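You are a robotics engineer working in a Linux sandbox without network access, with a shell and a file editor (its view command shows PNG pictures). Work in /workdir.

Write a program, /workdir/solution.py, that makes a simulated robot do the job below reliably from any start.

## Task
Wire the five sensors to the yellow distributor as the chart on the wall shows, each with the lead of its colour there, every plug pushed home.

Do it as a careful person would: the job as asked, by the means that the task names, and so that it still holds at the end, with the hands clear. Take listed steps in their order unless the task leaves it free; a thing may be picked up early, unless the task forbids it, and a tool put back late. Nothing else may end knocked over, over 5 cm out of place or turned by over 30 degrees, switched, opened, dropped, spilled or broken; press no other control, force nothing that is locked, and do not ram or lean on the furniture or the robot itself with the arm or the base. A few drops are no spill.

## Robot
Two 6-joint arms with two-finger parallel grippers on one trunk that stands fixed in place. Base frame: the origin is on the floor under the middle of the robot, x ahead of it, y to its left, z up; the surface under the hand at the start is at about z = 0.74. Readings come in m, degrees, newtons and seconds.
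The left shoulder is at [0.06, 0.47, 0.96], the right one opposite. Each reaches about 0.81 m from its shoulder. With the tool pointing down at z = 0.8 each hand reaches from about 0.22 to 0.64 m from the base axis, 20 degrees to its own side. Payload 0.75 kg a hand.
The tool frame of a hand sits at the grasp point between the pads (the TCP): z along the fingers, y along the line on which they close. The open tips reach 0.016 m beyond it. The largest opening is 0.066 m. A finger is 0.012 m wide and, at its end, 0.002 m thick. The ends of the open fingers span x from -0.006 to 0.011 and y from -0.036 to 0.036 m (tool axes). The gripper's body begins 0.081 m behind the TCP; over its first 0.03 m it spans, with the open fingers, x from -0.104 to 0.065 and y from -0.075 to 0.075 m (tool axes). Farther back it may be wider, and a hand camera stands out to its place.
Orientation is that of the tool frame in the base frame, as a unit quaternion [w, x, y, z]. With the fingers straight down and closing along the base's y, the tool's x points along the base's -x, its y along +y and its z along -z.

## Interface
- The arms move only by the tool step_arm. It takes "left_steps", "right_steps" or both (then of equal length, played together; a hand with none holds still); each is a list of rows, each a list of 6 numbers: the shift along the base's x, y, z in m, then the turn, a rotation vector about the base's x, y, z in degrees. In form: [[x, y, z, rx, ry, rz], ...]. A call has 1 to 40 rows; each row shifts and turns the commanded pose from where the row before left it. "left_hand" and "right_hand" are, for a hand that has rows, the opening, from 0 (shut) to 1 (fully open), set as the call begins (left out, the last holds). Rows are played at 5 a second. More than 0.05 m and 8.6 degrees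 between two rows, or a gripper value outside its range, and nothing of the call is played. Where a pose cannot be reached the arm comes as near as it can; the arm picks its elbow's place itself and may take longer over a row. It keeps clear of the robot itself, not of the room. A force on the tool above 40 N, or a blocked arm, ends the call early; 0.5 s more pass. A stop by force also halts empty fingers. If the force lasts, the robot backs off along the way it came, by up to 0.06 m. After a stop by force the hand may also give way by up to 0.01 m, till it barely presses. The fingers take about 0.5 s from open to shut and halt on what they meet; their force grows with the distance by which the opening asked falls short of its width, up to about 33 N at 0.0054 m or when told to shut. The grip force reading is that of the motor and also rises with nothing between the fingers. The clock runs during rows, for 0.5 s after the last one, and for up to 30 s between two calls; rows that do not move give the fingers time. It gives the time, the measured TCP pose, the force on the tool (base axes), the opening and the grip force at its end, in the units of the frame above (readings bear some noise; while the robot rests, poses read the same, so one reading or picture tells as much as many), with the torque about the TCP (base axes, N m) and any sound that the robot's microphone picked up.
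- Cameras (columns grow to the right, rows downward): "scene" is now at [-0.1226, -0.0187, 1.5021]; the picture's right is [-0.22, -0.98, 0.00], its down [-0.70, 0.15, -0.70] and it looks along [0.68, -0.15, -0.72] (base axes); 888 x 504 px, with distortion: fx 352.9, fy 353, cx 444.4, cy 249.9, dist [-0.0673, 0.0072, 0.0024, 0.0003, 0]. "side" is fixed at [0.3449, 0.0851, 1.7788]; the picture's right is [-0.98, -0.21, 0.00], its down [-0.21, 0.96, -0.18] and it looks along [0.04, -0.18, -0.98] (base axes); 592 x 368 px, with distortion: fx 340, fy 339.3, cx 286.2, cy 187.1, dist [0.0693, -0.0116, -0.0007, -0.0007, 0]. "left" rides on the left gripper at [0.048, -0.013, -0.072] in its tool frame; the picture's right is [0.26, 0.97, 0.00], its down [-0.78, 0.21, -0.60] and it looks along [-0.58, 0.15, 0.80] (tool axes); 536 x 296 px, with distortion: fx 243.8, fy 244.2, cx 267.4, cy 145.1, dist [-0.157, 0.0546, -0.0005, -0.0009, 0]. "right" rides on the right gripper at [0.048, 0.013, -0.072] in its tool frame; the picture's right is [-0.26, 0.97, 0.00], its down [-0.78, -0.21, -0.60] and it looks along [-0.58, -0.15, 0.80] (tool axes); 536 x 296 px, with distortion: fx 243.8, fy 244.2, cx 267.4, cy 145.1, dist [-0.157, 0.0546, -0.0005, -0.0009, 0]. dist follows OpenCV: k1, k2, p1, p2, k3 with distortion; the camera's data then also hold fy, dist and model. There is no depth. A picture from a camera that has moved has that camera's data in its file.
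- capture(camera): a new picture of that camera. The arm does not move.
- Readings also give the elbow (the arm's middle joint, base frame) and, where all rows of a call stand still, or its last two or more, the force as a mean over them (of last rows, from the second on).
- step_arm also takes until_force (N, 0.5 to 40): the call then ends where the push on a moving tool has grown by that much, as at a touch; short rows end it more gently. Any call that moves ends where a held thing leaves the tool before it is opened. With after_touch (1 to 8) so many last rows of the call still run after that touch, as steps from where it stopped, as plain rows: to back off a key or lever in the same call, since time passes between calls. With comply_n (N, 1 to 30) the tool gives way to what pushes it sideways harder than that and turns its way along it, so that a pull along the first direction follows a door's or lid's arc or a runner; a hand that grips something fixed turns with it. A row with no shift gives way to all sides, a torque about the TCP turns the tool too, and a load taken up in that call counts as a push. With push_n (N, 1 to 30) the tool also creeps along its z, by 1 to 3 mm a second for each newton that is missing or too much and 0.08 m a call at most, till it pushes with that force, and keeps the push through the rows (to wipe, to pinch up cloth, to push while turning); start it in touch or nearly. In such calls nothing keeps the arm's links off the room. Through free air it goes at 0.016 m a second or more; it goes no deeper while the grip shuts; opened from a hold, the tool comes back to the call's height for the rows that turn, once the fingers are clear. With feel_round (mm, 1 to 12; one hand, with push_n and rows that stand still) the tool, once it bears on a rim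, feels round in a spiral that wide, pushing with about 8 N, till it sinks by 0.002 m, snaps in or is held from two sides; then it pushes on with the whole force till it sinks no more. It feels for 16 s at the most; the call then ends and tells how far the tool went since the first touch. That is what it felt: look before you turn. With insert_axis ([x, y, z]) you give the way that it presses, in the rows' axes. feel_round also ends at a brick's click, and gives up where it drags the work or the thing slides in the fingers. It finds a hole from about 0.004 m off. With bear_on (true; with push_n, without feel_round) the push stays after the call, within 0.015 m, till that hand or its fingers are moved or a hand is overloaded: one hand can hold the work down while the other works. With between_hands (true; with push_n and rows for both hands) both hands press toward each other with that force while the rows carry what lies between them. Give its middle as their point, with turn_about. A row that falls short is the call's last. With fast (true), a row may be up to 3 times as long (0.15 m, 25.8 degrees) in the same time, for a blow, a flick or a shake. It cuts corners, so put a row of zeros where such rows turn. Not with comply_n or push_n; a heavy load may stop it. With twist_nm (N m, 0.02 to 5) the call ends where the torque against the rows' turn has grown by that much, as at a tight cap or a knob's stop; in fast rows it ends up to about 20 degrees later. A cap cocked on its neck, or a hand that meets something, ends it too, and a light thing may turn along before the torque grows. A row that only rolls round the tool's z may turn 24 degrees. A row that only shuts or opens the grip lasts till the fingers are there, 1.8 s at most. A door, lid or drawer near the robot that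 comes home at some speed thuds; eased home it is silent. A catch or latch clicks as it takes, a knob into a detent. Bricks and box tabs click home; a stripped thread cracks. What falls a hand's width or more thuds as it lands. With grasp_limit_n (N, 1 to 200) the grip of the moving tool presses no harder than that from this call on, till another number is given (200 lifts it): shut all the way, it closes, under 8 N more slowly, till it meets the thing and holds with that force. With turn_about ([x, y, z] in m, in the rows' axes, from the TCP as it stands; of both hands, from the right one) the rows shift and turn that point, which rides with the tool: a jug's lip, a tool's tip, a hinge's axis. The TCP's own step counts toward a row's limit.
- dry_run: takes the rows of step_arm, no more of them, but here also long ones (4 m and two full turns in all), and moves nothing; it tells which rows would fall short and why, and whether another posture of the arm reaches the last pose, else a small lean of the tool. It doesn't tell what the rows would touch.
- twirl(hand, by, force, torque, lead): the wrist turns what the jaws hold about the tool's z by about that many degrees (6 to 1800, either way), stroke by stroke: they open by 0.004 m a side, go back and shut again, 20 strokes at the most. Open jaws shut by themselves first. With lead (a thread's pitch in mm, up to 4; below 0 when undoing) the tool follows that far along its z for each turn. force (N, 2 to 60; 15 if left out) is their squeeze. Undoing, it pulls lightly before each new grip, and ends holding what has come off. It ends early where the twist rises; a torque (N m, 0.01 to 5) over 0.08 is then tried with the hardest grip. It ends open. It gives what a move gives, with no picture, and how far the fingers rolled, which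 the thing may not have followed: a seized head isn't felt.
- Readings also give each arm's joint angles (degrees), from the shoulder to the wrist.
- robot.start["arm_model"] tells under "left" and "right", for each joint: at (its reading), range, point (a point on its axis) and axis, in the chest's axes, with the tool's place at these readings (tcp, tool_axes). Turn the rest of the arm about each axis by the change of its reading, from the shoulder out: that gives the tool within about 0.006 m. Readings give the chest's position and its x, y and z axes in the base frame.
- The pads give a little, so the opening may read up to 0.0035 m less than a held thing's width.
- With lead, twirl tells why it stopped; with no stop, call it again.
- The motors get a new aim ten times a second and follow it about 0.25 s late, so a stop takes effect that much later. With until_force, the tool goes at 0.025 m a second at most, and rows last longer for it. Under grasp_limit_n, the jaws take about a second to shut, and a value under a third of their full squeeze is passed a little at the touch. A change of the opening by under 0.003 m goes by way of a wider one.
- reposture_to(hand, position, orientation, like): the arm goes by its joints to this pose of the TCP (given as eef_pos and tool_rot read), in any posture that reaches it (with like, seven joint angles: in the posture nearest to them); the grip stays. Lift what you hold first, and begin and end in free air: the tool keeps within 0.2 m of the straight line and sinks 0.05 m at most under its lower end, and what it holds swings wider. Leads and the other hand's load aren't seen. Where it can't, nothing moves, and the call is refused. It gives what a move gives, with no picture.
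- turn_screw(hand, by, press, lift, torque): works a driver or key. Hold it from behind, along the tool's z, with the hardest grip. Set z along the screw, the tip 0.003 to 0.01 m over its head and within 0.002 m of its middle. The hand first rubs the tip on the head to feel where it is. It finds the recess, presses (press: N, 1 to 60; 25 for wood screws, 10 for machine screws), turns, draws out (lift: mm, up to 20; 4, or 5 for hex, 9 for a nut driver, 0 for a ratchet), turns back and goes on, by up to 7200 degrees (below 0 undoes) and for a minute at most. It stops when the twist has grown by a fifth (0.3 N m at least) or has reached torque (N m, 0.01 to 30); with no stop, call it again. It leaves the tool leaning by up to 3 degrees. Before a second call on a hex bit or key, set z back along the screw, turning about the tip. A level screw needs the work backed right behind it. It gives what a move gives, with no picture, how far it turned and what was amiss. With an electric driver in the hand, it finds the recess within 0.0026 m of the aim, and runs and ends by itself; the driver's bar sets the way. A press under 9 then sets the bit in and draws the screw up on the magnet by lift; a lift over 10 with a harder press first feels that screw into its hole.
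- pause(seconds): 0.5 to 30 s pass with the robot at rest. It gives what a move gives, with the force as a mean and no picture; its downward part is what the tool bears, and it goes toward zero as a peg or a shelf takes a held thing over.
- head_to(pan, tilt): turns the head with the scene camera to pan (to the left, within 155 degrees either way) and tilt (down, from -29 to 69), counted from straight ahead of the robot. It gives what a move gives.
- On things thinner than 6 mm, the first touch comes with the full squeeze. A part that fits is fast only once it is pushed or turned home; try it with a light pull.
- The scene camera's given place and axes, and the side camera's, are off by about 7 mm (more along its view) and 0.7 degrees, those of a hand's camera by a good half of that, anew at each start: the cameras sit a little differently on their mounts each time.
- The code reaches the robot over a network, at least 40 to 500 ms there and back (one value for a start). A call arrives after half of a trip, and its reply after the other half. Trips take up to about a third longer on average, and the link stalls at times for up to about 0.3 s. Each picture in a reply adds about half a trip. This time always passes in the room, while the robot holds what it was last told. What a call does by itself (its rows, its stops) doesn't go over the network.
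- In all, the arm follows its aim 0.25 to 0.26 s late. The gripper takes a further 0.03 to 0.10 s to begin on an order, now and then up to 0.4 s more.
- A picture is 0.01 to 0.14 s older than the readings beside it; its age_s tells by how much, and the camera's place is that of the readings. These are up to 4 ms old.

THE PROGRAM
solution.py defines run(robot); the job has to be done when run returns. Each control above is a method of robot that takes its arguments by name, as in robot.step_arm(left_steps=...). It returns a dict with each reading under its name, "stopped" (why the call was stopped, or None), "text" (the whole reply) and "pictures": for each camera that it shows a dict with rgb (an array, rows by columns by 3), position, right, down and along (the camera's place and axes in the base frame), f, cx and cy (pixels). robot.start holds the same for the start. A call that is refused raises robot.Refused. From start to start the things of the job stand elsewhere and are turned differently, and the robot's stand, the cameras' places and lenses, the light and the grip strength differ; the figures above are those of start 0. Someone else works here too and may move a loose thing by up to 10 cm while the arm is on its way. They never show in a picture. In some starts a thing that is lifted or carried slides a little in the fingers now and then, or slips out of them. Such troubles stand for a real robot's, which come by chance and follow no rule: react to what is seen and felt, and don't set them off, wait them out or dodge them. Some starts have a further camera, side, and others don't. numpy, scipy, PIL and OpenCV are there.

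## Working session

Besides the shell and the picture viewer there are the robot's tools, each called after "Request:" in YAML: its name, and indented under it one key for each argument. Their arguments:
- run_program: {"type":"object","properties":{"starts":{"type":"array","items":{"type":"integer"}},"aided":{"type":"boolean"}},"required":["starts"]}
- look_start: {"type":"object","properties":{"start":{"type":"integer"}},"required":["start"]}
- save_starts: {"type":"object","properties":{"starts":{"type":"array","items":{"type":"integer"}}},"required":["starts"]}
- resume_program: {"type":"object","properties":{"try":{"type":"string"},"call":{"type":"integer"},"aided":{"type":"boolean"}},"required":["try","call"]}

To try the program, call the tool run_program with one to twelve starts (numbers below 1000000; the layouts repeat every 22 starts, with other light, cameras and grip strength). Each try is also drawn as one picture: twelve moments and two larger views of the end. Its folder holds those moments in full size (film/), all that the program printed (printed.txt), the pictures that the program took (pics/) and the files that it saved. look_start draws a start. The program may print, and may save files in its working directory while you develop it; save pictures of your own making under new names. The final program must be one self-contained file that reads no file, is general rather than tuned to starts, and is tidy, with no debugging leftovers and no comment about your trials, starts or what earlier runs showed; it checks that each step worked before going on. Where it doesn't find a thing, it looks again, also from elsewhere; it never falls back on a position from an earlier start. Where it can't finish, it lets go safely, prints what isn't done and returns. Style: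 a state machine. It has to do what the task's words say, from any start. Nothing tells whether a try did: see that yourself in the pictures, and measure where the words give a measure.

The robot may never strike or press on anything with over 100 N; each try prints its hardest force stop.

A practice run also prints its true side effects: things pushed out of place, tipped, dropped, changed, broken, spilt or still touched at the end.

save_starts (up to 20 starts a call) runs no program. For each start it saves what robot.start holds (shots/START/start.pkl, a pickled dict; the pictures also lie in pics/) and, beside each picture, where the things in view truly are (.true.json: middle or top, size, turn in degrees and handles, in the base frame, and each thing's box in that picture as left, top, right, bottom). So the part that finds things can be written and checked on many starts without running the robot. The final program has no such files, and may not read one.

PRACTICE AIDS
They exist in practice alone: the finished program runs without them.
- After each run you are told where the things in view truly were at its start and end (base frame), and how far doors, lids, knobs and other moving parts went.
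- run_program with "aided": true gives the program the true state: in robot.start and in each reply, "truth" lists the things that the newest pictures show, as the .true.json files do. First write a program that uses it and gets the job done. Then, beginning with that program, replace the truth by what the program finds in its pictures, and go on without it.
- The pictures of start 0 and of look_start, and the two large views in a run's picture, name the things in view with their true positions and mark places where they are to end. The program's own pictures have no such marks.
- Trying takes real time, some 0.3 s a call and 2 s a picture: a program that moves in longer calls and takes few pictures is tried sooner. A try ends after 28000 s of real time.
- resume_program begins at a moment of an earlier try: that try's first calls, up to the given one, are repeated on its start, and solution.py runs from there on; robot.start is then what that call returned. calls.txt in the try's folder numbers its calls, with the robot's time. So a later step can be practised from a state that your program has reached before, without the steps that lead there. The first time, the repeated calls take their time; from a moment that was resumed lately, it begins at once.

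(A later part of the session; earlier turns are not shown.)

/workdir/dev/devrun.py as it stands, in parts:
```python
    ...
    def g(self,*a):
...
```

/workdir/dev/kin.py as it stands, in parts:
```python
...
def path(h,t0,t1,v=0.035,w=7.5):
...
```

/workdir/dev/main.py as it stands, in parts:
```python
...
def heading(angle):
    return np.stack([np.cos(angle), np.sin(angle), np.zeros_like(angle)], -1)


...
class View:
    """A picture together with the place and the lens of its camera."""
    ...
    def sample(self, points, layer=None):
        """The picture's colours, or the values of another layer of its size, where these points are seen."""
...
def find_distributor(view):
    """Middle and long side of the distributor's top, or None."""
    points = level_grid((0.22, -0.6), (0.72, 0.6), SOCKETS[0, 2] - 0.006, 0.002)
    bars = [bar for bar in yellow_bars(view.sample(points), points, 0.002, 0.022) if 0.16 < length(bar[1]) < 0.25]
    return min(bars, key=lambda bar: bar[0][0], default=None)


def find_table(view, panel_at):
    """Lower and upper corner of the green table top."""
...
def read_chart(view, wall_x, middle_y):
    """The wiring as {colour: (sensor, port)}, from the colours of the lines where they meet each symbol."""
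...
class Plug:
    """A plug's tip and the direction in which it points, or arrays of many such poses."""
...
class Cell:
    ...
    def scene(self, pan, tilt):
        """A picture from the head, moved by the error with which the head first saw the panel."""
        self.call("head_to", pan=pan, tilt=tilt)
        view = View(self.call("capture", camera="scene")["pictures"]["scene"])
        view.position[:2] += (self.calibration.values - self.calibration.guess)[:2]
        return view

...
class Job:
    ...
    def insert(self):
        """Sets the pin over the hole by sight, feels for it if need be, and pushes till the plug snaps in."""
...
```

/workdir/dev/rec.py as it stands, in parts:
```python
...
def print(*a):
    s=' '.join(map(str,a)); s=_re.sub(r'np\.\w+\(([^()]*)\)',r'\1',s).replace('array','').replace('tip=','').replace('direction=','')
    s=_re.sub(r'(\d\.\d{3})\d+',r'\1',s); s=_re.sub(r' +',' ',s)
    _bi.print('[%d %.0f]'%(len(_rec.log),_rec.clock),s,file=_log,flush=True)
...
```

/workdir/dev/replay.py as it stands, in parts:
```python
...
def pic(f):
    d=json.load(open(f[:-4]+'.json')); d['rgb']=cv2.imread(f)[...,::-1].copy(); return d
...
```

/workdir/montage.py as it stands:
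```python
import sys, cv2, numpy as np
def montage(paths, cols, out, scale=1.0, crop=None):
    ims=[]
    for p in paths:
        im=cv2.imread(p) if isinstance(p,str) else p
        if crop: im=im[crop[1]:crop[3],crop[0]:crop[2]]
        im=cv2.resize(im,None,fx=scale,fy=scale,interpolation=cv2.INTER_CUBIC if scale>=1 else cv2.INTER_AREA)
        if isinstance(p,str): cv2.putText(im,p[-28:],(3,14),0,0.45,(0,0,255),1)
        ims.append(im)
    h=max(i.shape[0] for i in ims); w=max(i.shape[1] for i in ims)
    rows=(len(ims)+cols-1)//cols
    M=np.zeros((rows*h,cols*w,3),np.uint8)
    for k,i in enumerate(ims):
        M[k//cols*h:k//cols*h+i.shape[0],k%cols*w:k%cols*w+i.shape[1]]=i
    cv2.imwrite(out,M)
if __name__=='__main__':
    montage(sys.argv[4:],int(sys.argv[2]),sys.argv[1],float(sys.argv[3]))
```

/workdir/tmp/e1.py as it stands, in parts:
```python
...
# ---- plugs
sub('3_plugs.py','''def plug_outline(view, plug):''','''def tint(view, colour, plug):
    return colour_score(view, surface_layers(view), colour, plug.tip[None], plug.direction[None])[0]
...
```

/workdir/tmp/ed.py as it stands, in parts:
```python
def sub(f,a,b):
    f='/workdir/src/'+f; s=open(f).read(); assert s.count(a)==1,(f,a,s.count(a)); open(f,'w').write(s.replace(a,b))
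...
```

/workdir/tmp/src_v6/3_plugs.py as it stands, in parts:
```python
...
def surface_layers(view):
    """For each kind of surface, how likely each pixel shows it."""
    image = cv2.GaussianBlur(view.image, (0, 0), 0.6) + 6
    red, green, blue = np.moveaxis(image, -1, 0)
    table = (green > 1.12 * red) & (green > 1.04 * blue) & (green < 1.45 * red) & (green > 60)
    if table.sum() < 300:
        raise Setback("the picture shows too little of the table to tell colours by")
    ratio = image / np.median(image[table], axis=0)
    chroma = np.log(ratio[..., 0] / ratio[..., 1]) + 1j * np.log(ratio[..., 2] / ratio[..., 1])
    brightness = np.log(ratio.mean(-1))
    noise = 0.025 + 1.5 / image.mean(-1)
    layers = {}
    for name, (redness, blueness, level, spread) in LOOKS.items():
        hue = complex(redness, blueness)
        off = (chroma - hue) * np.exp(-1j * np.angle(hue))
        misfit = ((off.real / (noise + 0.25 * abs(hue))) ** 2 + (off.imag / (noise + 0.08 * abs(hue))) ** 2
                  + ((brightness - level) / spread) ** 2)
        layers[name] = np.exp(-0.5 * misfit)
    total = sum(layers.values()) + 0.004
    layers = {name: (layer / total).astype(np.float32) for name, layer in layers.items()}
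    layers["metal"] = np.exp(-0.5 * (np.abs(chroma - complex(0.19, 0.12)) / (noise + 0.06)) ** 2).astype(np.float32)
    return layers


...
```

```bash
cd /workdir; ls runs/023_start20/pics | head -12; cat src/2_survey.py | sed -n 1,135p; python - <<'E'
import cv2,glob,numpy as np
fs=sorted(glob.glob('/workdir/runs/023_start20/pics/*scene.png'))[:3]
print(fs); cv2.imwrite('/workdir/tmp/v.png',np.vstack([cv2.imread(f) for f in fs[:2]]))
E
```

```text
000_left.json
000_left.png
000_right.json
000_right.png
000_scene.json
000_scene.png
000_side.json
000_side.png
005_scene.json
005_scene.png
007_scene.json
007_scene.png


# ---------------------------------------------------------------- the room and the chart

# The leads' colours, relative to white paper.
LEAD_COLOURS = {"yellow": (0.95, 0.84, 0.25), "blue": (0.15, 0.42, 0.90), "orange": (1.0, 0.55, 0.20),
                "grey": (0.58, 0.60, 0.64), "black": (0.14, 0.14, 0.15)}


def yellow_bars(colours, points, step, least_width):
    """Middle and long direction of every solid yellow bar in a rectified picture."""
    red, green, blue = np.moveaxis(colours, -1, 0)
    mask = (np.minimum(red, green) > 1.7 * blue + 15) & (green > 0.66 * red) & (green < 1.12 * red)
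    disc = cv2.getStructuringElement(cv2.MORPH_ELLIPSE, (int(least_width / step) | 1,) * 2)
    outlines = cv2.findContours(mask.astype(np.uint8), cv2.RETR_EXTERNAL, cv2.CHAIN_APPROX_NONE)[0]
    filled = cv2.drawContours(np.zeros(mask.shape, np.uint8), outlines, -1, 1, -1)
    solid = cv2.morphologyEx(cv2.morphologyEx(filled, cv2.MORPH_CLOSE, disc), cv2.MORPH_OPEN, disc)
    count, labels = cv2.connectedComponents(solid)
    bars = []
    for label in range(1, count):
        bar = points[labels == label]
        spread, directions = np.linalg.eigh(np.cov(bar.T))
        along = directions[:, 2] * np.sign(directions[1, 2])
        bars.append((bar.mean(0), along * np.sqrt(12 * spread[2])))
    return bars


def find_distributor(view):
    """Middle and long side of the distributor's top, or None."""
    points = level_grid((0.22, -0.6), (0.72, 0.6), SOCKETS[0, 2] - 0.006, 0.002)
    bars = [bar for bar in yellow_bars(view.sample(points), points, 0.002, 0.022) if 0.16 < length(bar[1]) < 0.25]
    return min(bars, key=lambda bar: bar[0][0], default=None)


def find_table(view, panel_at):
    """Lower and upper corner of the green table top."""
    points = level_grid((0.15, panel_at[1] - 0.8), (panel_at[0] + 0.4, panel_at[1] + 0.8), TABLE_Z, 0.004)
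    red, green, blue = np.moveaxis(view.sample(points), -1, 0)
    mask = ((green > 1.1 * red + 2) & (green > 1.05 * blue + 2)).astype(np.uint8)
    mask = cv2.morphologyEx(mask, cv2.MORPH_OPEN, np.ones((3, 3)))
    across, along = mask.sum(1), mask.sum(0)
    xs, ys = points[across > 0.4 * across.max(), 0, 0], points[0, along > 0.3 * along.max(), 1]
    return np.array([xs.min(), ys.min()]), np.array([xs.max(), ys.max()])


def read_chart(view, wall_x, middle_y):
    """The wiring as {colour: (sensor, port)}, from the colours of the lines where they meet each symbol."""
    ys, zs = np.arange(middle_y - 0.35, middle_y + 0.35, 0.002), np.arange(0.85, 1.3, 0.002)
    points = grid([wall_x], ys, zs).reshape(len(ys), len(zs), 3)
    bars = [bar for bar in yellow_bars(view.sample(points), points, 0.002, 0.026) if 0.25 < length(bar[1]) < 0.35]
    if len(bars) != 1:
        return None
    middle, along = bars[0]
    left, down = along, np.cross(along, [1.0, 0.0, 0.0])

    def patch(across, below):
        spots = grid(across, below)
        colours = view.sample(middle + spots[:, :1] * left + spots[:, 1:] * down)
        return colours.reshape(len(across), len(below), 3).mean(1)

    paper = np.median(patch(np.linspace(-0.6, 0.6, 60), [0.11]), axis=0)

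    def stub(across, below):
        profile = patch(across + np.linspace(-0.035, 0.035, 21), below) / paper
        return profile[length(profile - 1).argmax()]

    stubs = [stub(0.42 - 0.168 * i, np.linspace(0.10, 0.125, 4)) for i in range(6)]
    stubs += [stub(0.53 - 0.265 * i, np.linspace(0.375, 0.395, 4)) for i in range(5)]
    inks = 1 - np.array(list(LEAD_COLOURS.values()))
    marks = 1 - np.array(stubs)
    strength = np.clip(marks @ inks.T / length(inks) ** 2, 0.75, 1.1)
    misfit = length(marks[:, None] - strength[..., None] * inks) ** 2
    gain = length(marks)[:, None] ** 2 - misfit
    colours = range(len(inks))
    ports = max(permutations(PORTS, len(inks)), key=lambda order: gain[order, colours].sum())
    sensors = max(permutations(SENSORS), key=lambda order: gain[order, colours].sum())
    if max(misfit[ports, colours].max(), misfit[sensors, colours].max()) > 0.12:
        return None
    return dict(zip(LEAD_COLOURS, zip(sensors, ports)))


# ---------------------------------------------------------------- sockets and calibration

RING_PATTERN = np.linspace(0.0006, 0.0074, 8)[:, None, None] * heading(np.arange(14) * np.pi / 7)


def ring_score(view, centres):
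    """How much the picture round each level point looks like rings about a dark hole, from 0 to 1."""
    colours = view.sample(centres[..., None, None, :] + RING_PATTERN)
    rings = colours.mean(-2)
    weights = length(RING_PATTERN[:, 0]) / length(RING_PATTERN[:, 0]).sum()
    between = ((rings - (weights @ rings)[..., None, :]) ** 2).sum(-1) @ weights
    within = ((colours - rings[..., None, :]) ** 2).sum(-1).mean(-1) @ weights
    brightness = rings.max(-1)
    return between / (between + within + 30) * (brightness[..., :2].mean(-1) < brightness[..., 3:7].mean(-1) - 3)


def centre_rings(view, centres, steps=(0.0008, 0.0004, 0.0002, 0.0001)):
    """Moves each point to the middle of the ring under it; gives the points and their scores."""
    index = np.arange(len(centres))
    for step in steps:
        trials = centres[:, None] + step * grid([-1, 0, 1], [-1, 0, 1], [0])
        scores = ring_score(view, trials)
        best = scores.argmax(1)
        centres, score = trials[index, best], scores[index, best]
    return centres, score * view.sees(centres[:, None] + RING_PATTERN[-1]).all(1)


def find_rings(view, sockets):
    """Rays to everything near the panel that looks like a socket."""
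    points = level_grid(sockets.min(0) - 0.07, sockets.max(0) + 0.06, sockets[:, 2].mean(), 0.001)
    brightness = np.log(view.sample(points).max(-1) + 20)
    hole = (cv2.GaussianBlur(brightness, (0, 0), 3.5) - cv2.GaussianBlur(brightness, (0, 0), 1.3)) * view.sees(points)
    peaks = (hole == cv2.dilate(hole, np.ones((7, 7)))) & (hole > 0.02)
    if not peaks.any():
        return np.zeros((0, 3))
    centres, scores = centre_rings(view, points[peaks][np.argsort(-hole[peaks])[:200]])
    best = np.argsort(-scores)[:20]
    return view.rays(centres[best[scores[best] > 0.4]])


def match_rings(seen, expected, distances):
    """Pairs (ring, socket) under the small shift, turn and scaling of the picture that explains most rings."""
    ahead = unit(expected.mean(0))
    right = unit(np.cross([0.0, 1.0, 0.0], ahead))

    def flat(rays):
        return (rays @ right + 1j * (rays @ np.cross(ahead, right))) / (rays @ ahead)

    rings, sockets = flat(seen), flat(expected)
    ring, socket = np.nonzero(np.abs(rings[:, None] - sockets) < 0.3)
    a, b = np.nonzero((ring[:, None] < ring) & (np.abs(sockets[socket][:, None] - sockets[socket]) > 0.2))
    scale = (rings[ring[a]] - rings[ring[b]]) / (sockets[socket[a]] - sockets[socket[b]])
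    shift = rings[ring[a]] - scale * sockets[socket[a]]
    likely = (np.abs(scale - 1) < 0.25) & (np.abs(shift) < 0.24)
['/workdir/runs/023_start20/pics/000_scene.png', '/workdir/runs/023_start20/pics/005_scene.png', '/workdir/runs/023_start20/pics/007_scene.png']
```

View /workdir/tmp/v.png

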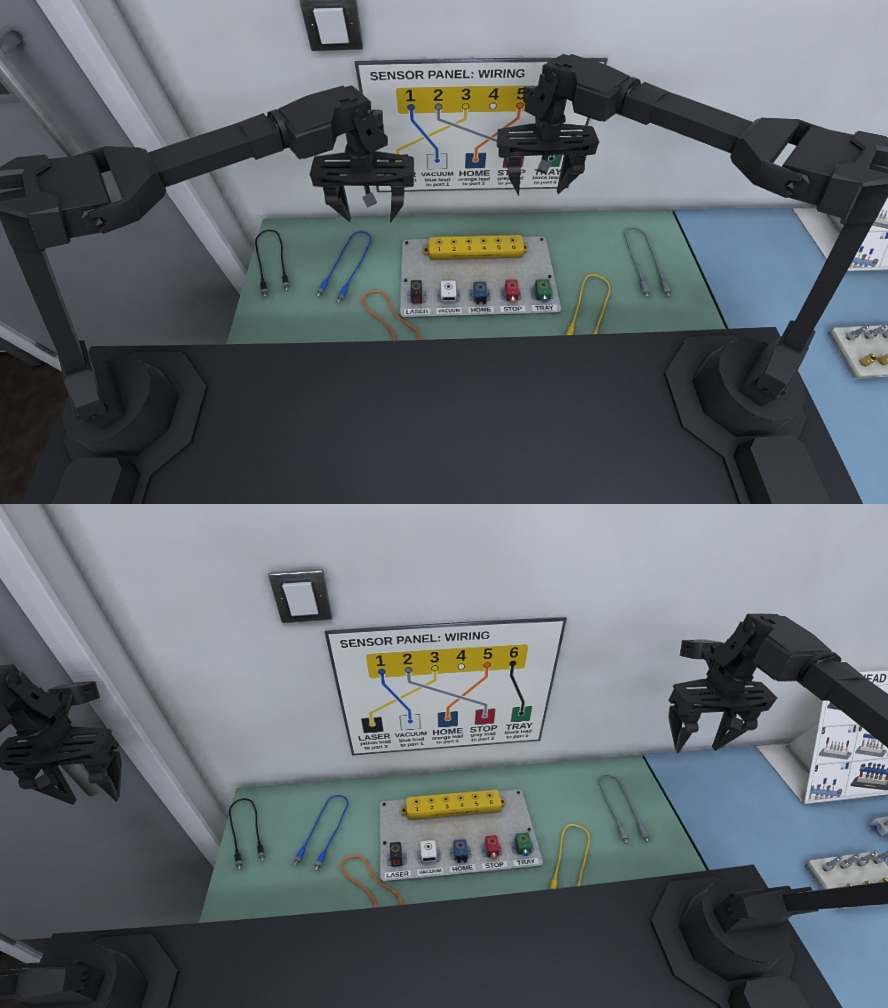

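```bash
cd /workdir; export OMP_NUM_THREADS=1; cat dev/replay.py | head -40; python - <<'E'
import sys; sys.path.insert(0,'/workdir/tmp')
from a2 import *
import glob
for f in sorted(glob.glob('runs/023_start20/pics/*scene.png'))[1:6]:
    v=View(pic(f)); d=find_distributor(v); print(f,d)
    if d is None: continue
    m,a=d; pa=m-0.1*heading(np.arctan2(-a[0],a[1])); lo,hi=find_table(v,pa); print(' table',lo,hi,read_chart(v,hi[0],pa[1]), read_chart(v,pa[0]+0.2,pa[1]))
    print(v.sample(np.array([[0.35,-0.35,0.74],[0.45,0.1,0.74],[0.4,-0.65,0.74],[pa[0]+0.2,0.2,0.85]])))
E
grep -h -A0 "" /dev/null; ls shots | tr '\n' ' '
```

```text
"offline access to a recorded run"
import sys,pickle,json,glob,os; sys.path.insert(0,'/workdir/dev'); sys.path.insert(0,'/workdir')
import cv2,numpy as np
from montage import montage
np.set_printoptions(precision=2,suppress=True,linewidth=190)
def load(run):
    "yields (index, camera, picture dict, readings, truth)"
    log,extra=pickle.load(open(f'/workdir/runs/{run}/log.pkl','rb'))
    files=sorted(f for f in glob.glob(f'/workdir/runs/{run}/pics/*.png') if not os.path.basename(f).startswith('000')); out=[]; s=None
    files.sort(key=lambda f:int(os.path.basename(f).split('_')[0]))
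    for i,(n,k,r) in enumerate(log):
        if 'left_eef_pos' in r: s=r
        if n=='capture':
            f=files[len(out)]; assert k['camera'] in f,(f,k)
            out.append(dict(i=i+1,cam=k['camera'],file=f,readings=s,truth=r.get('truth')))
    return out,log,extra
def pic(f):
    d=json.load(open(f[:-4]+'.json')); d['rgb']=cv2.imread(f)[...,::-1].copy(); return d
class Fake:
    Refused=Exception
    def __init__(s,shot): s.shot=shot; s.start=shot['readings']
    def capture(s,camera): return {'pictures':{camera:pic(s.shot['file'])}}
def goto(cell,shot): cell.robot=Fake(shot); cell.readings=shot['readings']
def bgr(a): return np.clip(a,0,255).astype(np.uint8)[...,::-1].copy()
def draw(v,plug,size=70,scale=3,text=''):
    import main
    w,P,N=main.plug_outline(v,plug); F=main.plug_frame(v,plug.tip[None],plug.direction[None])[0]; px=v.pixels(plug.tip+P.reshape(-1,3)@F)
    c=v.pixels(plug.at(0.024)); half=max(size*0.25,0.034*v.focal[0]/np.linalg.norm(plug.at(0.024)-v.position)); k=size*scale/2/half
    A=np.array([[k,0,size*scale/2-k*c[0]],[0,k,size*scale/2-k*c[1]]]); im=cv2.warpAffine(bgr(255*(v.image/255)**0.8),A,(size*scale,)*2,flags=cv2.INTER_CUBIC)
    for p in px@A[:,:2].T+A[:,2]: cv2.circle(im,(int(p[0]*16),int(p[1]*16)),10,(255,0,255),-1,cv2.LINE_AA,4)
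    cv2.putText(im,text,(2,11),0,.38,(0,0,255)); return im
runs/023_start20/pics/005_scene.png (array([ 0.44, -0.09,  0.77]), array([-0. ,  0.2, -0. ]))
 table [ 0.33 -0.32] [ 0.73 -0.07] None {'yellow': (6, 2), 'blue': (7, 0), 'orange': (8, 4), 'grey': (9, 1), 'black': (10, 5)}
[[ 99.32 127.67 120.8 ]
 [102.7  132.77 127.77]
 [ 98.   125.37 153.11]
 [152.05 159.61 167.09]]
runs/023_start20/pics/007_scene.png (array([ 0.44, -0.09,  0.77]), array([-0. ,  0.2, -0. ]))
 table [ 0.33 -0.33] [ 0.74 -0.08] None {'yellow': (6, 2), 'blue': (7, 0), 'orange': (8, 4), 'grey': (9, 1), 'black': (10, 5)}
[[ 98.36 126.53 120.3 ]
 [100.82 130.82 124.02]
 [ 97.97 123.03 151.94]
 [149.61 156.61 165.01]]
runs/023_start20/pics/009_scene.png (array([ 0.43, -0.08,  0.77]), array([-0. ,  0.2, -0. ]))
 table [ 0.33 -0.33] [ 0.73 -0.03] None {'yellow': (6, 2), 'blue': (7, 0), 'orange': (8, 4), 'grey': (9, 1), 'black': (10, 5)}
[[ 89.45 109.98  99.21]
 [101.62 132.44 125.62]
 [ 98.17 125.   153.76]
 [152.7  159.93 167.11]]
runs/023_start20/pics/011_scene.png (array([ 0.44, -0.09,  0.77]), array([-0. ,  0.2, -0. ]))
 table [ 0.33 -0.32] [ 0.73 -0.08] None {'yellow': (6, 2), 'blue': (7, 0), 'orange': (8, 4), 'grey': (9, 1), 'black': (10, 5)}
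[[ 99.84 126.84 120.89]
 [ 99.12 129.12 123.25]
 [ 95.66 120.91 148.28]
 [149.   155.94 163.94]]
runs/023_start20/pics/013_scene.png (array([ 0.43, -0.08,  0.77]), array([-0. ,  0.2, -0. ]))
 table [ 0.33 -0.32] [ 0.73 -0.2 ] None {'yellow': (6, 2), 'blue': (7, 0), 'orange': (8, 4), 'grey': (9, 1), 'black': (10, 5)}
[[ 91.18 114.39 105.7 ]
 [101.06 130.15 124.3 ]
 [ 95.49 122.56 150.49]
 [151.31 158.31 166.  ]]
0 1 10 11 12 13 14 15 16 17 18 19 2 20 21 3 4 5 6 7 8 9 
```

Request:
save_starts:
  starts: [1000,1001,1002,1003,1004,1005,1006,1007,1008,1009,1010,1011,1012,1013,1014,1015,1016,1017,1018,1019]

```text
shots/1000: start.pkl, pics/000_scene.true.json, pics/000_right.true.json, pics/000_left.true.json, pics/000_side.true.json
shots/1001: start.pkl, pics/000_scene.true.json, pics/000_right.true.json, pics/000_left.true.json, pics/000_side.true.json
shots/1002: start.pkl, pics/000_scene.true.json, pics/000_right.true.json, pics/000_left.true.json, pics/000_side.true.json
shots/1003: start.pkl, pics/000_scene.true.json, pics/000_right.true.json, pics/000_left.true.json, pics/000_side.true.json
shots/1004: start.pkl, pics/000_scene.true.json, pics/000_right.true.json, pics/000_left.true.json, pics/000_side.true.json
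shots/1005: start.pkl, pics/000_scene.true.json, pics/000_right.true.json, pics/000_left.true.json, pics/000_side.true.json
shots/1006: start.pkl, pics/000_scene.true.json, pics/000_right.true.json, pics/000_left.true.json, pics/000_side.true.json
shots/1007: start.pkl, pics/000_scene.true.json, pics/000_right.true.json, pics/000_left.true.json, pics/000_side.true.json
shots/1008: start.pkl, pics/000_scene.true.json, pics/000_right.true.json, pics/000_left.true.json, pics/000_side.true.json
shots/1009: start.pkl, pics/000_scene.true.json, pics/000_right.true.json, pics/000_left.true.json, pics/000_side.true.json
shots/1010: start.pkl, pics/000_scene.true.json, pics/000_right.true.json, pics/000_left.true.json, pics/000_side.true.json
shots/1011: start.pkl, pics/000_scene.true.json, pics/000_right.true.json, pics/000_left.true.json, pics/000_side.true.json
shots/1012: start.pkl, pics/000_scene.true.json, pics/000_right.true.json, pics/000_left.true.json, pics/000_side.true.json
shots/1013: start.pkl, pics/000_scene.true.json, pics/000_right.true.json, pics/000_left.true.json, pics/000_side.true.json
shots/1014: start.pkl, pics/000_scene.true.json, pics/000_right.true.json, pics/000_left.true.json, pics/000_side.true.json
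shots/1015: start.pkl, pics/000_scene.true.json, pics/000_right.true.json, pics/000_left.true.json, pics/000_side.true.json
shots/1016: start.pkl, pics/000_scene.true.json, pics/000_right.true.json, pics/000_left.true.json, pics/000_side.true.json
shots/1017: start.pkl, pics/000_scene.true.json, pics/000_right.true.json, pics/000_left.true.json, pics/000_side.true.json
shots/1018: start.pkl, pics/000_scene.true.json, pics/000_right.true.json, pics/000_left.true.json, pics/000_side.true.json
shots/1019: start.pkl, pics/000_scene.true.json, pics/000_right.true.json, pics/000_left.true.json, pics/000_side.true.json
```

```bash
cd /workdir; ls shots/1000 shots/1000/pics; sed -n 40,225p src/1_geometry.py | grep -n "class View" -A62
```

```text
shots/1000:
pics
start.pkl

shots/1000/pics:
000_left.json
000_left.png
000_left.true.json
000_right.json
000_right.png
000_right.true.json
000_scene.json
000_scene.png
000_scene.true.json
000_side.json
000_side.png
000_side.true.json
139:class View:
140-    """A picture together with the place and the lens of its camera."""
141-
142-    def __init__(self, picture):
143-        self.image = np.asarray(picture["rgb"], np.float32)
144-        self.position = np.array(picture["position"], float)
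145-        axes = np.array([picture["right"], picture["down"], picture["along"]], float).T
146-        self.axes = Rotation.from_matrix(axes).as_matrix()
147-        self.focal = np.array([picture["f"], picture.get("fy", picture["f"])])
148-        self.centre = np.array([picture["cx"], picture["cy"]])
149-        self.distortion = np.array(picture.get("dist", np.zeros(5)), float)
150-        self.visible = np.zeros(self.image.shape[:2], np.float32)
151-        self.visible[1:-1, 1:-1] = 1
152-
153-    def pixels(self, points):
154-        local = (points - self.position) @ self.axes
155-        depth = np.maximum(local[..., 2], 0.5 * np.hypot(local[..., 0], local[..., 1]) + 1e-9)
156-        x, y = local[..., 0] / depth, local[..., 1] / depth
157-        k1, k2, p1, p2, _ = self.distortion
158-        r2 = x * x + y * y
159-        gain = 1 + r2 * (k1 + k2 * r2) + 2 * p1 * y + 2 * p2 * x
160-        return np.stack([x * gain + p2 * r2, y * gain + p1 * r2], -1) * self.focal + self.centre
161-
162-    def sample(self, points, layer=None):
163-        """The picture's colours, or the values of another layer of its size, where these points are seen."""
164-        layer = self.image if layer is None else layer
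165-        pixels = self.pixels(points).astype(np.float32)
166-        flat = pixels.reshape(-1, 2)
167-        padded = np.concatenate([flat, np.zeros((-len(flat) % 1024, 2), np.float32)]).reshape(-1, 1024, 2)
168-        values = cv2.remap(layer, padded, None, cv2.INTER_LINEAR).reshape((-1,) + layer.shape[2:])
169-        return values[:len(flat)].reshape(pixels.shape[:-1] + layer.shape[2:])
170-
171-    def sees(self, points):
172-        return self.sample(points, self.visible) > 0.99
173-
174-    def hide(self, corners):
175-        """Leaves the convex body with these corners out of what counts as visible."""
176-        cv2.fillConvexPoly(self.visible, cv2.convexHull(self.pixels(corners).astype(np.int32)), 0)
177-
178-    def rays(self, points):
179-        """Directions to the points, in the camera's axes."""
180-        return unit((points - self.position) @ self.axes)
181-
182-
183-def level_grid(low, high, z, step):
184-    """Points of a level rectangle, as an array of x by y by 3."""
185-    xs, ys = np.arange(low[0], high[0], step), np.arange(low[1], high[1], step)
186-    return grid(xs, ys, [z]).reshape(len(xs), len(ys), 3)
```

```bash
cd /workdir; export OMP_NUM_THREADS=1; cat > tmp/c1.py <<'E'
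import sys; sys.path.insert(0,'/workdir/tmp')
from a2 import *
import glob
# table colour per camera: densest greenish chroma
def mode(im):
    im=cv2.GaussianBlur(im.astype(np.float32),(0,0),1.5)+6; r,g,b=np.moveaxis(im,-1,0)
    u,v=np.log(r/g),np.log(b/g); m=(u+v<-0.15)&(np.abs(u-v)<0.45)&(g>60)
    if m.sum()<300: return None
    H,xe,ye=np.histogram2d(u[m],v[m],bins=[np.arange(-0.6,0.2,0.01),np.arange(-0.5,0.3,0.01)]); H=cv2.GaussianBlur(H,(0,0),1.5); i,j=np.unravel_index(H.argmax(),H.shape)
    k=m&(np.hypot(u-xe[i],v-ye[j])<0.05)
    return np.r_[np.exp(-np.median(u[k])),np.exp(-np.median(v[k])),np.median(g[k]),k.sum()]
for cam in ('scene','left','right'):
    R=[]
    for d in sorted(glob.glob('shots/*/pics'))+sorted(glob.glob('runs/023*/pics')):
        x=mode(cv2.imread(f'{d}/000_{cam}.png')[...,::-1])
        if x is not None and x[3]>2000: R.append(x)
    R=np.array(R); print(cam,len(R)); 
    for name,col in (('g/r',R[:,0]),('g/b',R[:,1]),('g',R[:,2]),('green',np.log(R[:,0]*R[:,1])),('warm',np.log(R[:,1]/R[:,0]))): print('  ',name,np.sort(col)[[0,1,2,len(R)//2,-3,-2,-1]].round(3))
E
python tmp/c1.py
```

```text
scene 54
   g/r [1.11 1.14 1.15 1.21 1.32 1.32 1.34]
   g/b [1.04 1.04 1.05 1.14 1.19 1.19 1.2 ]
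   g [109.16 112.39 116.75 137.19 174.19 174.51 191.07]
   green [0.23 0.25 0.27 0.32 0.36 0.37 0.37]
   warm [-0.23 -0.2  -0.2  -0.07  0.03  0.05  0.07]
left 54
   g/r [1.11 1.12 1.12 1.22 1.32 1.32 1.32]
   g/b [1.02 1.02 1.04 1.14 1.19 1.2  1.21]
   g [115.75 121.34 122.25 145.74 174.48 192.37 200.91]
   green [0.25 0.26 0.26 0.31 0.37 0.37 0.37]
   warm [-0.26 -0.26 -0.19 -0.07  0.05  0.07  0.07]
right 54
   g/r [1.11 1.13 1.13 1.22 1.28 1.29 1.3 ]
   g/b [1.03 1.03 1.03 1.13 1.19 1.19 1.2 ]
   g [108.32 109.98 120.57 142.04 172.37 175.1  191.67]
   green [0.24 0.24 0.26 0.3  0.36 0.37 0.38]
   warm [-0.23 -0.22 -0.22 -0.07  0.03  0.05  0.05]
```

```bash
cd /workdir; export OMP_NUM_THREADS=1; python - <<'E'
import sys; sys.path.insert(0,'/workdir/tmp')
from ed import *
sub('2_survey.py','''    red, green, blue = np.moveaxis(view.sample(points), -1, 0)
    mask = ((green > 1.1 * red + 2) & (green > 1.05 * blue + 2)).astype(np.uint8)
    mask = cv2.morphologyEx(mask, cv2.MORPH_OPEN, np.ones((3, 3)))
''','''    colours = view.sample(points, cv2.GaussianBlur(view.image, (0, 0), 1.0))
    mask = cv2.morphologyEx(table_green(colours).astype(np.uint8), cv2.MORPH_OPEN, np.ones((3, 3)))
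''')
sub('2_survey.py','''def find_table(''','''def table_green(colours):
    """Which colours are the table's green, be the light warm or cool."""
    red, green, blue = np.moveaxis(np.log(colours + 6), -1, 0)
    return (np.abs(2 * green - red - blue - 0.34) < 0.19) & (np.abs(red - blue + 0.08) < 0.28) & (green > np.log(60))


def find_table(''')
sub('3_plugs.py','''    image = cv2.GaussianBlur(view.image, (0, 0), 0.6) + 6
    red, green, blue = np.moveaxis(image, -1, 0)
    table = (green > 1.12 * red) & (green > 1.04 * blue) & (green < 1.45 * red) & (green > 60)
''','''    image = cv2.GaussianBlur(view.image, (0, 0), 0.6) + 6
    table = table_green(cv2.GaussianBlur(view.image, (0, 0), 1.5))
''')
E
python build.py; cat > tmp/c2.py <<'E'
import sys; sys.path.insert(0,'/workdir/tmp')
from a2 import *
import glob
R=[]
for f in sorted(glob.glob('shots/*/pics/000_scene.png'))+[sorted(glob.glob(d+'/pics/0*scene.png'))[1] for d in sorted(glob.glob('runs/023*')+glob.glob('runs/018*'))]:
    v=View(pic(f)); d=find_distributor(v)
    if d is None: print(f,'no distributor'); continue
    m,a=d; pa=m-0.1*heading(np.arctan2(-a[0],a[1])); lo,hi=find_table(v,pa)
    R.append(np.r_[lo[1]-pa[1],hi-pa[:2]])
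    if 'runs' in f: print(f[5:16],R[-1].round(3),bool(read_chart(v,hi[0],pa[1])))
R=np.array(R); print(np.sort(R,0)[[0,1,2,len(R)//2,-3,-2,-1]].round(3).tolist())
E
python tmp/c2.py | sed 's/  */ /g' | tr '\n' ';'
```

```text
018_start10 [-0.48 0.22 0.5 ] True;018_start11 [-0.49 0.22 0.5 ] True;018_start13 [-0.48 0.22 0.5 ] True;018_start14 [-0.5 0.22 0.5 ] True;018_start15 [-0.48 0.22 0.5 ] True;018_start16 [-0.5 0.23 0.51] True;018_start2/ [-0.5 0.22 0.5 ] True;018_start4/ [-0.5 0.21 0.5 ] True;018_start5/ [-0.49 0.22 0.5 ] True;018_start6/ [-0.48 0.22 0.5 ] True;018_start8/ [-0.5 0.22 0.5 ] True;018_start9/ [-0.49 0.22 0.49] True;023_start17 [-0.5 0.23 0.52] True;023_start19 [-0.49 0.22 0.49] True;023_start20 [-0.49 0.22 0.5 ] True;023_start21 [-0.51 0.23 0.52] True;023_start22 [-0.5 0.22 0.5 ] True;023_start23 [-0.5 0.22 0.5 ] True;023_start25 [-0.5 0.23 0.5 ] True;023_start29 [-0.49 0.22 0.49] True;023_start33 [-0.49 0.22 0.5 ] True;023_start34 [-0.5 0.22 0.5 ] True;023_start38 [-0.5 0.22 0.51] True;023_start40 [-0.49 0.22 0.49] True;[[-0.512, 0.213, 0.488], [-0.512, 0.214, 0.492], [-0.508, 0.216, 0.492], [-0.496, 0.221, 0.5], [-0.48, 0.229, 0.516], [-0.48, 0.229, 0.516], [-0.48, 0.229, 0.516]];
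```

```bash
cd /workdir; cat > dev/brief.sh <<'E'
#!/bin/bash
# brief.sh RUN from to
awk -F'[][ ]' -v a=${2:-0} -v b=${3:-9999} '$2>=a && $2<=b' /workdir/runs/$1/log.txt | grep -vE "depth|low look|near|width|eased|== plan|== take|== find|== carry|== insert|== reseat|== calibrate|== recover|mouths|  truth|^\[[0-9 ]*\] \[" | sed 's/Plug((//; s/, score=[-0-9.]*)//; s/[(),]//g; s/\[ /[/g; s/ stopped in row.*//; s/ the \(left\|right\) went//' | cut -c1-150
E
chmod +x dev/brief.sh; grep -E "== choose" runs/023_start21/log.txt | cut -c1-50 | tr '\n' ';'; dev/brief.sh 023_start21 560 1400 | grep -v seen | head -150
```

```text
[73 137] == choose None None wall 106 cpu 5;[150 295] == choose blue 0 wall 351 cpu 14;[253 491] == choose grey 1 wall 615 cpu 26;[293 578] == choose yellow 6 wall 713 cpu 29;[641 1252] == choose yellow 6 wall 1759 cpu 57;[676 1321] == choose yellow 6 wall 1821 cpu 59;[716 1391] == choose yellow 6 wall 1904 cpu 63;[787 1544] == choose orange 4 wall 2082 cpu 69;[878 1742] == choose black 5 wall 2304 cpu 81;[937 1858] == choose yellow 6 wall 2426 cpu 87;[988 1958] == choose yellow 2 wall 2492 cpu 92;[1112 2198] == choose yellow 2 wall 2754 cpu 103;[564 1120] grip error [-0.211 -4.263 1.926] 17.563 -1.415
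[565 1122] reseat at [0.3  0.205 0.746] [0. 1. 0.]
[576 1142] slide 0.697 1.547
[578 1145] reseated [24.093 0.481 26.698] [0.859 -0.024 0.511] 1.484 0.026 33.4
[587 1161] take right [42. 0.] False [0.306 0.195 0.744] [-0.022 0.999 -0.036] carry
[595 1178] grip error [2.3 -1.396 -1.895] 12.691 -0.839
[596 1181] carry 100.0 0.702 0.061 [-34.374 -17.018 19.196 13.958 26.333 -221.935]
[599 1191] hover [35.23 0.658 24.355] [0.911 0.026 0.411] 1.390 100.0
[599 1191] reseat at [0.249 -0.128 0.746] [-0.259 -0.966 0. ]
[610 1212] slide -16.789 1.277
[614 1218] slide -15.318 1.476
[616 1222]  > right hand out of reach : row 4 row 4: joint 2 at its end 1 is at the shoulder; short by 0.004 m and 0.0 degrees
[618 1223] slide -11.528 1.387
[619 1225]  > right hand out of reach : row 2 row 2: joint 2 at its end 1 is at the shoulder; short by 0.005 m and 0.0 degrees
[623 1230] reseated [15.548 -1.105 21.064] [0.764 -0.011 0.645] 1.410 0.015 29.5
[625 1234] == unplug yellow 2 
[625 1234] standing left [42. 0.]
[626 1235]  > right hand out of reach : row 4 row 4: joint 5 at its end 1 is at the shoulder; short by 0.011 m and 0.0 degrees
[627 1239]  > left hand out of reach : row 14 row 14: the arm would meet the other arm; short by 0.024 m and 5.0 degrees
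[628 1240]  > left hand out of reach : row 1 row 1: the arm would meet the other arm; short by 0.007 m and 0.0 degrees
[629 1240]  > left hand out of reach : row 1 row 1: the arm would meet the other arm; short by 0.013 m and 1.0 degrees
[630 1241]  > left hand out of reach : row 1 row 1: the arm would meet the other arm; short by 0.014 m and 1.0 degrees
[631 1242]  > left hand out of reach : row 1 row 1: the arm would meet the other arm; short by 0.013 m and 1.0 degrees
[632 1243]  > left hand out of reach : row 1 row 1: the arm would meet the other arm; short by 0.014 m and 1.0 degrees
[634 1244]  > left hand out of reach : row 1 row 1: the arm would meet the other arm; short by 0.014 m and 1.0 degrees
[635 1245]  > left hand out of reach : row 1 row 1: the arm would meet the other arm; short by 0.014 m and 1.0 degrees
[636 1246]  > left hand out of reach : row 1 row 1: the arm would meet the other arm; short by 0.013 m and 1.0 degrees
[637 1247]  > left hand out of reach : row 1 row 1: the arm would meet the other arm; short by 0.014 m and 1.0 degrees
[637 1247] standing grip [-93.377 40.772 147.668]
[640 1252]  > left hand out of reach : row 1 row 1: the arm would meet the other arm; short by 0.007 m and 0.0 degrees
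[641 1252]  > left hand out of reach : row 1 row 1: the arm would meet the other arm; short by 0.005 m and 0.0 degrees
[641 1252] == choose yellow 6 wall 1759 cpu 57
[654 1278] take left [42. -14.324] False [0.269 -0.084 0.742] [0.062 -0.991 -0.119] carry
[663 1298] grip error [7.667 5.827 -0.39 ] 5.105 6.650
[670 1308] grip error [-6.484 -0.092 13.951] 34.528 -3.388
[670 1308] Setback: the fingers don't get round the yellow plug.
[676 1321] == choose yellow 6 wall 1821 cpu 59
[700 1356] take left [42. -27.502] False [0.269 -0.086 0.743] [0.119 -0.989 -0.09 ] carry
[709 1376] grip error [6.185 -4.114 -1.696] 15.853 -2.062
[713 1383]  >
[713 1383] Setback: the left hand met something.
[716 1391] == choose yellow 6 wall 1904 cpu 63
[721 1398] take left [42. 0.] False [0.319 0.162 0.745] [-0.999 0.033 -0.022] carry
[728 1409] grip error [0.667 -0.413 -1.726] 0.486 -0.971
[729 1411] carry -20.0 0.563 0.059 [-34.908 -8.444 1.773 76.176 -49.078 -59.931]
[729 1411] landing [0.248 0.035 0.746] [-0.719 0.695 0. ]
[733 1426] hover [23.388 0.819 30.101] [0.781 -0.001 0.625] 1.604 -20.0
[741 1446]  >: [0.001 0.000 -0.007] | heard: snap |
[742 1448] == release orange 8 
[748 1460] take right [5.157 0. ] False [0.248 0.005 0.746] [-0.631 0.776 -0.011] reseat
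[758 1480] grip error [-0.316 -1.162 -2.579] 1.109 -7.929
[759 1483] reseat at [0.228 -0.201 0.746] [-0.5  -0.866 0. ]
[766 1500] slide 5.083 1.433
[769 1503] slide 3.964 1.417
[771 1505] reseated [23.479 -0.038 31.499] [0.728 0.003 0.686] 1.347 0.027 32.9
[771 1505] carry 75.0 0.896 0.003 [-32.833 -16.534 14.782 72.565 -53.16 -105.368]
[773 1513] hover [26.998 -0.086 30.455] [0.841 -0. 0.541] 1.507 75.0
[783 1536]  >: [-0.000 0.000 -0.005] | heard: snap |
[784 1538] == release orange 4 
[787 1544] == choose orange 4 wall 2082 cpu 69
[793 1554] take left [25.21 0. ] False [0.276 0.307 0.745] [-0.997 -0.075 -0.003] hand_on
[801 1567] grip error [-0.409 2.195 -0.61 ] 0.382 -1.487
[802 1569] == hand_on black 10 
[802 1569] hand on at [0.248 -0.002 0.746] [-0.707 -0.707 0. ]
[816 1599] take right [5.157 0. ] False [0.253 -0.007 0.743] [-0.332 -0.94  -0.081] reseat
[825 1618] grip error [0.575 -0.19 1.824] 2.184 -5.037
[826 1620] reseat at [0.305 -0.329 0.746] [-0. -1. 0.]
[833 1636] slide 3.279 1.302
[835 1639] reseated [21.579 -1.132 31.353] [0.714 -0.02 0.699] 1.327 0.026 32.9
[835 1639] carry 5.0 0.848 0.005 [4.039 -24.137 24.438 -66.779 -37.075 155.326]
[835 1639] landing [0.543 -0.32  0.746] [0.848 -0.53  0. ]
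[840 1657] hover [22.13 -0.112 31.294] [0.765 0.001 0.644] 1.853 5.0
[846 1671]  >: [0.000 0.000 -0.005] | heard: snap |
[847 1672] == release black 10 
[853 1686] take right [42. 0.] False [0.562 -0.305 0.745] [0.782 -0.621 -0.045] carry
[861 1703] grip error [-0.605 0.112 -1.64 ] 0.040 -2.470
[862 1706] carry 70.0 0.768 0.001 [-12.517 -16.047 13.524 134.904 -15.132 -47.726]
[864 1712] hover [18.956 -1.028 29.504] [0.724 -0.002 0.69 ] 1.711 70.0
[874 1734]  >: [-0.000 0.000 -0.005] | heard: snap |
[875 1736] == release black 5 
[878 1742] == choose black 5 wall 2304 cpu 81
[894 1769] take right [5.157 27.502] False [0.316 -0.117 0.746] [0.315 -0.949 -0.008] reseat
[901 1780] grip error [2.542 -1.398 3.042] 24.484 -1.675
[902 1783] reseat at [0.451 -0.468 0.746] [0.259 -0.966 0. ]
[903 1790]  > heard: pop
[910 1799] slide 5.448 1.176
[914 1804] slide 0.552 1.192
[916 1806] reseated [21.785 -1.155 29.792] [0.712 -0.027 0.701] 1.244 0.025 29.5
[916 1806] carry 5.0 0.749 0.023 [46.917 7.831 -39.514 1.146 -0.882 134.923]
[916 1806] landing [0.25  -0.116 0.746] [-0.616 -0.788 0. ]
[921 1825] hover [20.917 -0.764 30.88 ] [0.765 -0.006 0.644] 1.663 5.0
[930 1844]  >: [0.000 0.0 -0.005] | heard: snap |
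[931 1846] == release yellow 6 
[933 1849]  >
[934 1850]  >
[934 1850] Setback: the right arm was stopped on its way.
[937 1858] == choose yellow 6 wall 2426 cpu 87
[980 1931] == guess yellow 2 
[980 1931] take right [5.157 0. ] False [0.281 -0.065 0.744] [-0.984 -0.174 -0.039] reseat
[985 1948] Setback: the yellow plug is not where it was expected.
[988 1958] == choose yellow 2 wall 2492 cpu 92
[993 1965] take right [5.157 -27.502] False [0.285 -0.066 0.747] [-0.744 -0.667 0.043] reseat
[1000 1976] grip error [0.493 -3.378 -0.955] 22.893 0.613
[1001 1978] reseat at [0.264 0.159 0.746] [-0.259 0.966 0. ]
[1009 1995] slide -2.284 0.981
[1025 2026] take right [25.21 -27.502] False [0.259 0.143 0.744] [-0.8  0.591 -0.108] reseat
[1033 2043] grip error [-4.596 -3.84 5.139] 24.599 -25.096
[1042 2056] grip error [-1.433 0.122 -8.395] 25.916 -27.483
[1043 2059] reseat at [0.3  0.205 0.746] [0. 1. 0.]
[1052 2074] slide -6.307 1.113
[1055 2078] slide -6.788 1.095
[1059 2083] slide -6.770 1.109
[1063 2088] reseated [14.584 1.632 27.438] [0.33 -0.003 0.944] 1.351 0.015 32.9
[1065 2093] == unplug yellow 2 
[1065 2093] standing right [42. 20.]
[1070 2105] standing grip [0.224 -0.583 0.03 ]
[1072 2110] carry 5.0 0.701 0.018 [2.422 1.772 -11.07 7.495 17.114 1.642]
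[1072 2110] landing [0.273 -0.131 0.746] [-0.5  -0.866 0. ]
[1073 2116]  > heard: pop
[1076 2123] hover [18.006 0.041 32.504] [0.64 0.008 0.768] 1.576 5.0
[1085 2147]  >: [-0.000 -0.002 -0.007] |
[1086 2149]  > heard: snap
[1086 2149] == release yellow 6 
[1088 2152]  >
[1101 2175] take right [5.157 14.324] False [0.278 -0.087 0.745] [-0.229 -0.97  -0.08 ] reseat
[1108 2188] grip error [0.371 -0.135 -3.566] 16.473 -8.526
[1109 2191] Setback: the fingers missed the yellow plug.
[1112 2198] == choose yellow 2 wall 2754 cpu 103
[1148 2260] == guess yellow 2 
[1148 2260] take right [25.21 14.324] False [0.278 -0.09  0.743] [-0.22  -0.971 -0.096] reseat
[1159 2284] grip error [-1.386 1.347 1.607] 19.944 -13.510
[1160 2286] reseat at [0.279 0.174 0.746] [-0.259 0.966 0. ]
[1172 2310] slide -16.419 1.266
[1175 2314] slide -3.401 1.282
[1177 2316] reseated [14.044 1.252 29.079] [0.473 -0.017 0.881] 1.355 0.018 32.7
[1187 2340] take right [25.21 0. ] False [0.279 0.154 0.744] [-0.26  0.963 -0.066] reseat
[1196 2362] grip error [1.666 -0.103 4.536] 0.753 -17.038
[1197 2364] reseat at [0.228 0.112 0.746] [-0.5  0.866 0. ]
[1208 2383] slide 2.775 1.371
[1210 2386] reseated [19.1 0.989 32.866] [0.517 -0.008 0.856] 1.498 0.024 32.8
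[1210 2386] carry 75.0 1.0 0.246 [-23.385 -12.63 0.925 -29.882 -1.511 -134.102]
[1212 2394] hover [20.796 -0.702 35.371] [0.613 0.012 0.79 ] 1.545 75.0
[1218 2403] reseat at [0.264 0.159 0.746] [-0.259 0.966 0. ]
[1226 2424] slide -9.737 1.143
[1230 2428] slide -6.718 1.132
[1233 2432] slide -4.970 1.125
[1237 2438] reseated [18.38 2.058 31.653] [0.311 0.017 0.95 ] 1.449 0.020 32.4
[1239 2442] == unplug yellow 2 
[1239 2442] standing left [42. -25.]
[1246 2459] standing grip [-0.274 0.594 0.651]
```

```bash
cd /workdir; dev/brief.sh 023_start21 293 565 | grep -v seen | head -90; echo; grep -E "== choose" runs/023_start22/log.txt | cut -c1-40 | tr '\n' ';'
```

```text
[293 578] == choose yellow 6 wall 713 cpu 29
[298 585] take right [5.157 0. ] False [0.285 -0.126 0.743] [-0.861 -0.502 -0.083] reseat
[305 596] grip error [0.008 0.382 -4.868] 1.091 -20.899
[306 599] reseat at [0.264 0.159 0.746] [-0.259 0.966 0. ]
[313 615] slide -6.555 1.540
[317 620] slide -6.864 1.599
[320 624] slide -7.002 1.589
[324 629] reseated [15.595 1.223 24.924] [0.709 0.014 0.705] 1.507 0.017 32.7
[324 629] carry 95.0 0.769 0.078 [-31.776 -9.838 3.622 -6.257 18.541 -186.509]
[327 640] hover [16.973 -0.548 25.465] [0.735 0.019 0.677] 1.613 95.0
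[341 668]  >: [-0.003 -0.001 -0.005] |
[343 671] == brush yellow 2 
[344 671] hover [19.275 0.337 23.814] [0.751 -0.005 0.661] 1.576 95.0
[354 694] brushed [10.045 4.901 3.746] [-5.5 -3.0 1.9]
[356 695] hover [15.692 -0.94 26.931] [0.695 -0.006 0.719] 1.691 95.0
[369 732]  >: [-0.000 0.0 -0.003]
[371 736] == brush yellow 2 
[372 736] hover [16.368 -1.697 25.835] [0.745 -0.032 0.667] 1.411 95.0
[383 760] brushed [8.363 3.721 1.857] [-3.8 -1.9 1.8]
[385 761] hover [12.584 -0.769 28.328] [0.571 -0.019 0.821] 1.604 95.0
[394 791]  >: [0.0 0.000 -0.004]
[396 795] carry 100.0 0.695 0.072 [-0.215 -1.401 -5.895 -4.494 9.119 2.523]
[398 798] hover [8.604 -1.511 32.929] [0.417 -0.016 0.909] 1.403 100.0
[398 798] reseat at [0.228 0.052 0.746] [-0.5  0.866 0. ]
[407 818] slide -7.057 1.135
[411 823] slide -6.895 1.280
[414 827] slide -9.149 1.404
[418 832] reseated [12.558 0.631 23.681] [0.553 -0.023 0.833] 1.565 0.013 30.5
[423 840] take left [-20.054 -14.324] False [0.26  0.027 0.746] [0.342 0.94  0.007] hand_on
[432 860] grip error [2.885 -1.059 1.048] 15.233 -3.112
[433 862] == hand_on yellow 2 
[433 862] hand on at [0.261 -0.006 0.746] [-0.966 -0.259 0. ]
[446 888] take right [5.157 0. ] False [0.248 0.019 0.745] [-0.83  0.558 -0.027] reseat
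[456 909] grip error [1.028 -5.906 2.928] 1.522 -4.616
[457 911] reseat at [0.228 0.157 0.746] [-0.5  0.866 0. ]
[468 930] slide 7.930 1.655
[472 936] slide 8.419 1.625
[476 941] slide 11.760 1.618
[481 948] reseated [32.406 0.788 36.684] [0.745 -0.001 0.667] 1.402 0.037 33.0
[483 952] == unplug yellow 2 
[483 952] standing left [42. 0.]
[492 973] standing grip [0.648 0.692 -0.642]
[494 977]  > heard: pop
[494 977] carry -20.0 0.817 0.0 [3.892 -8.479 12.815 15.306 -18.115 1.255]
[494 977] landing [0.266 -0.096 0.746] [-0.616 -0.788 0. ]
[498 989] hover [18.674 1.296 29.664] [0.66 0.016 0.751] 1.369 -20.0
[507 1011]  >: [0.000 0.0 -0.006] | heard: snap |
[508 1013] == release yellow 6 
[515 1028] take right [5.157 -14.324] False [0.26  0.003 0.746] [-0.666 -0.746 -0.008] reseat
[523 1040] grip error [0.532 -4.864 4.49 ] 19.618 -2.228
[524 1043] reseat at [0.228 0.097 0.746] [-0.5  0.866 0. ]
[532 1060] slide -3.729 1.331
[534 1063] reseated [26.605 1.077 16.465] [0.905 0.004 0.425] 1.596 0.024 33.1
[549 1089] take right [5.157 -14.324] False [0.218 0.078 0.746] [-0.959 0.285 0.002] reseat
[556 1107] grip error [-1.025 -4.862 6.877] 17.973 -1.964
[564 1120] grip error [-0.211 -4.263 1.926] 17.563 -1.415
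[565 1122] reseat at [0.3  0.205 0.746] [0. 1. 0.]

[82 156] == choose None None wall 125 cp;[149 292] == choose blue 0 wall 329 cpu ;[260 487] == choose grey 1 wall 583 cpu ;[390 727] == choose grey 1 wall 909 cpu ;[595 1157] == choose yellow 2 wall 1557 ;[672 1297] == choose yellow 2 wall 1736 ;[690 1334] == choose yellow 2 wall 1775 ;[791 1523] == choose yellow 6 wall 2032 ;[1104 2205] == choose yellow 2 wall 3096;
```

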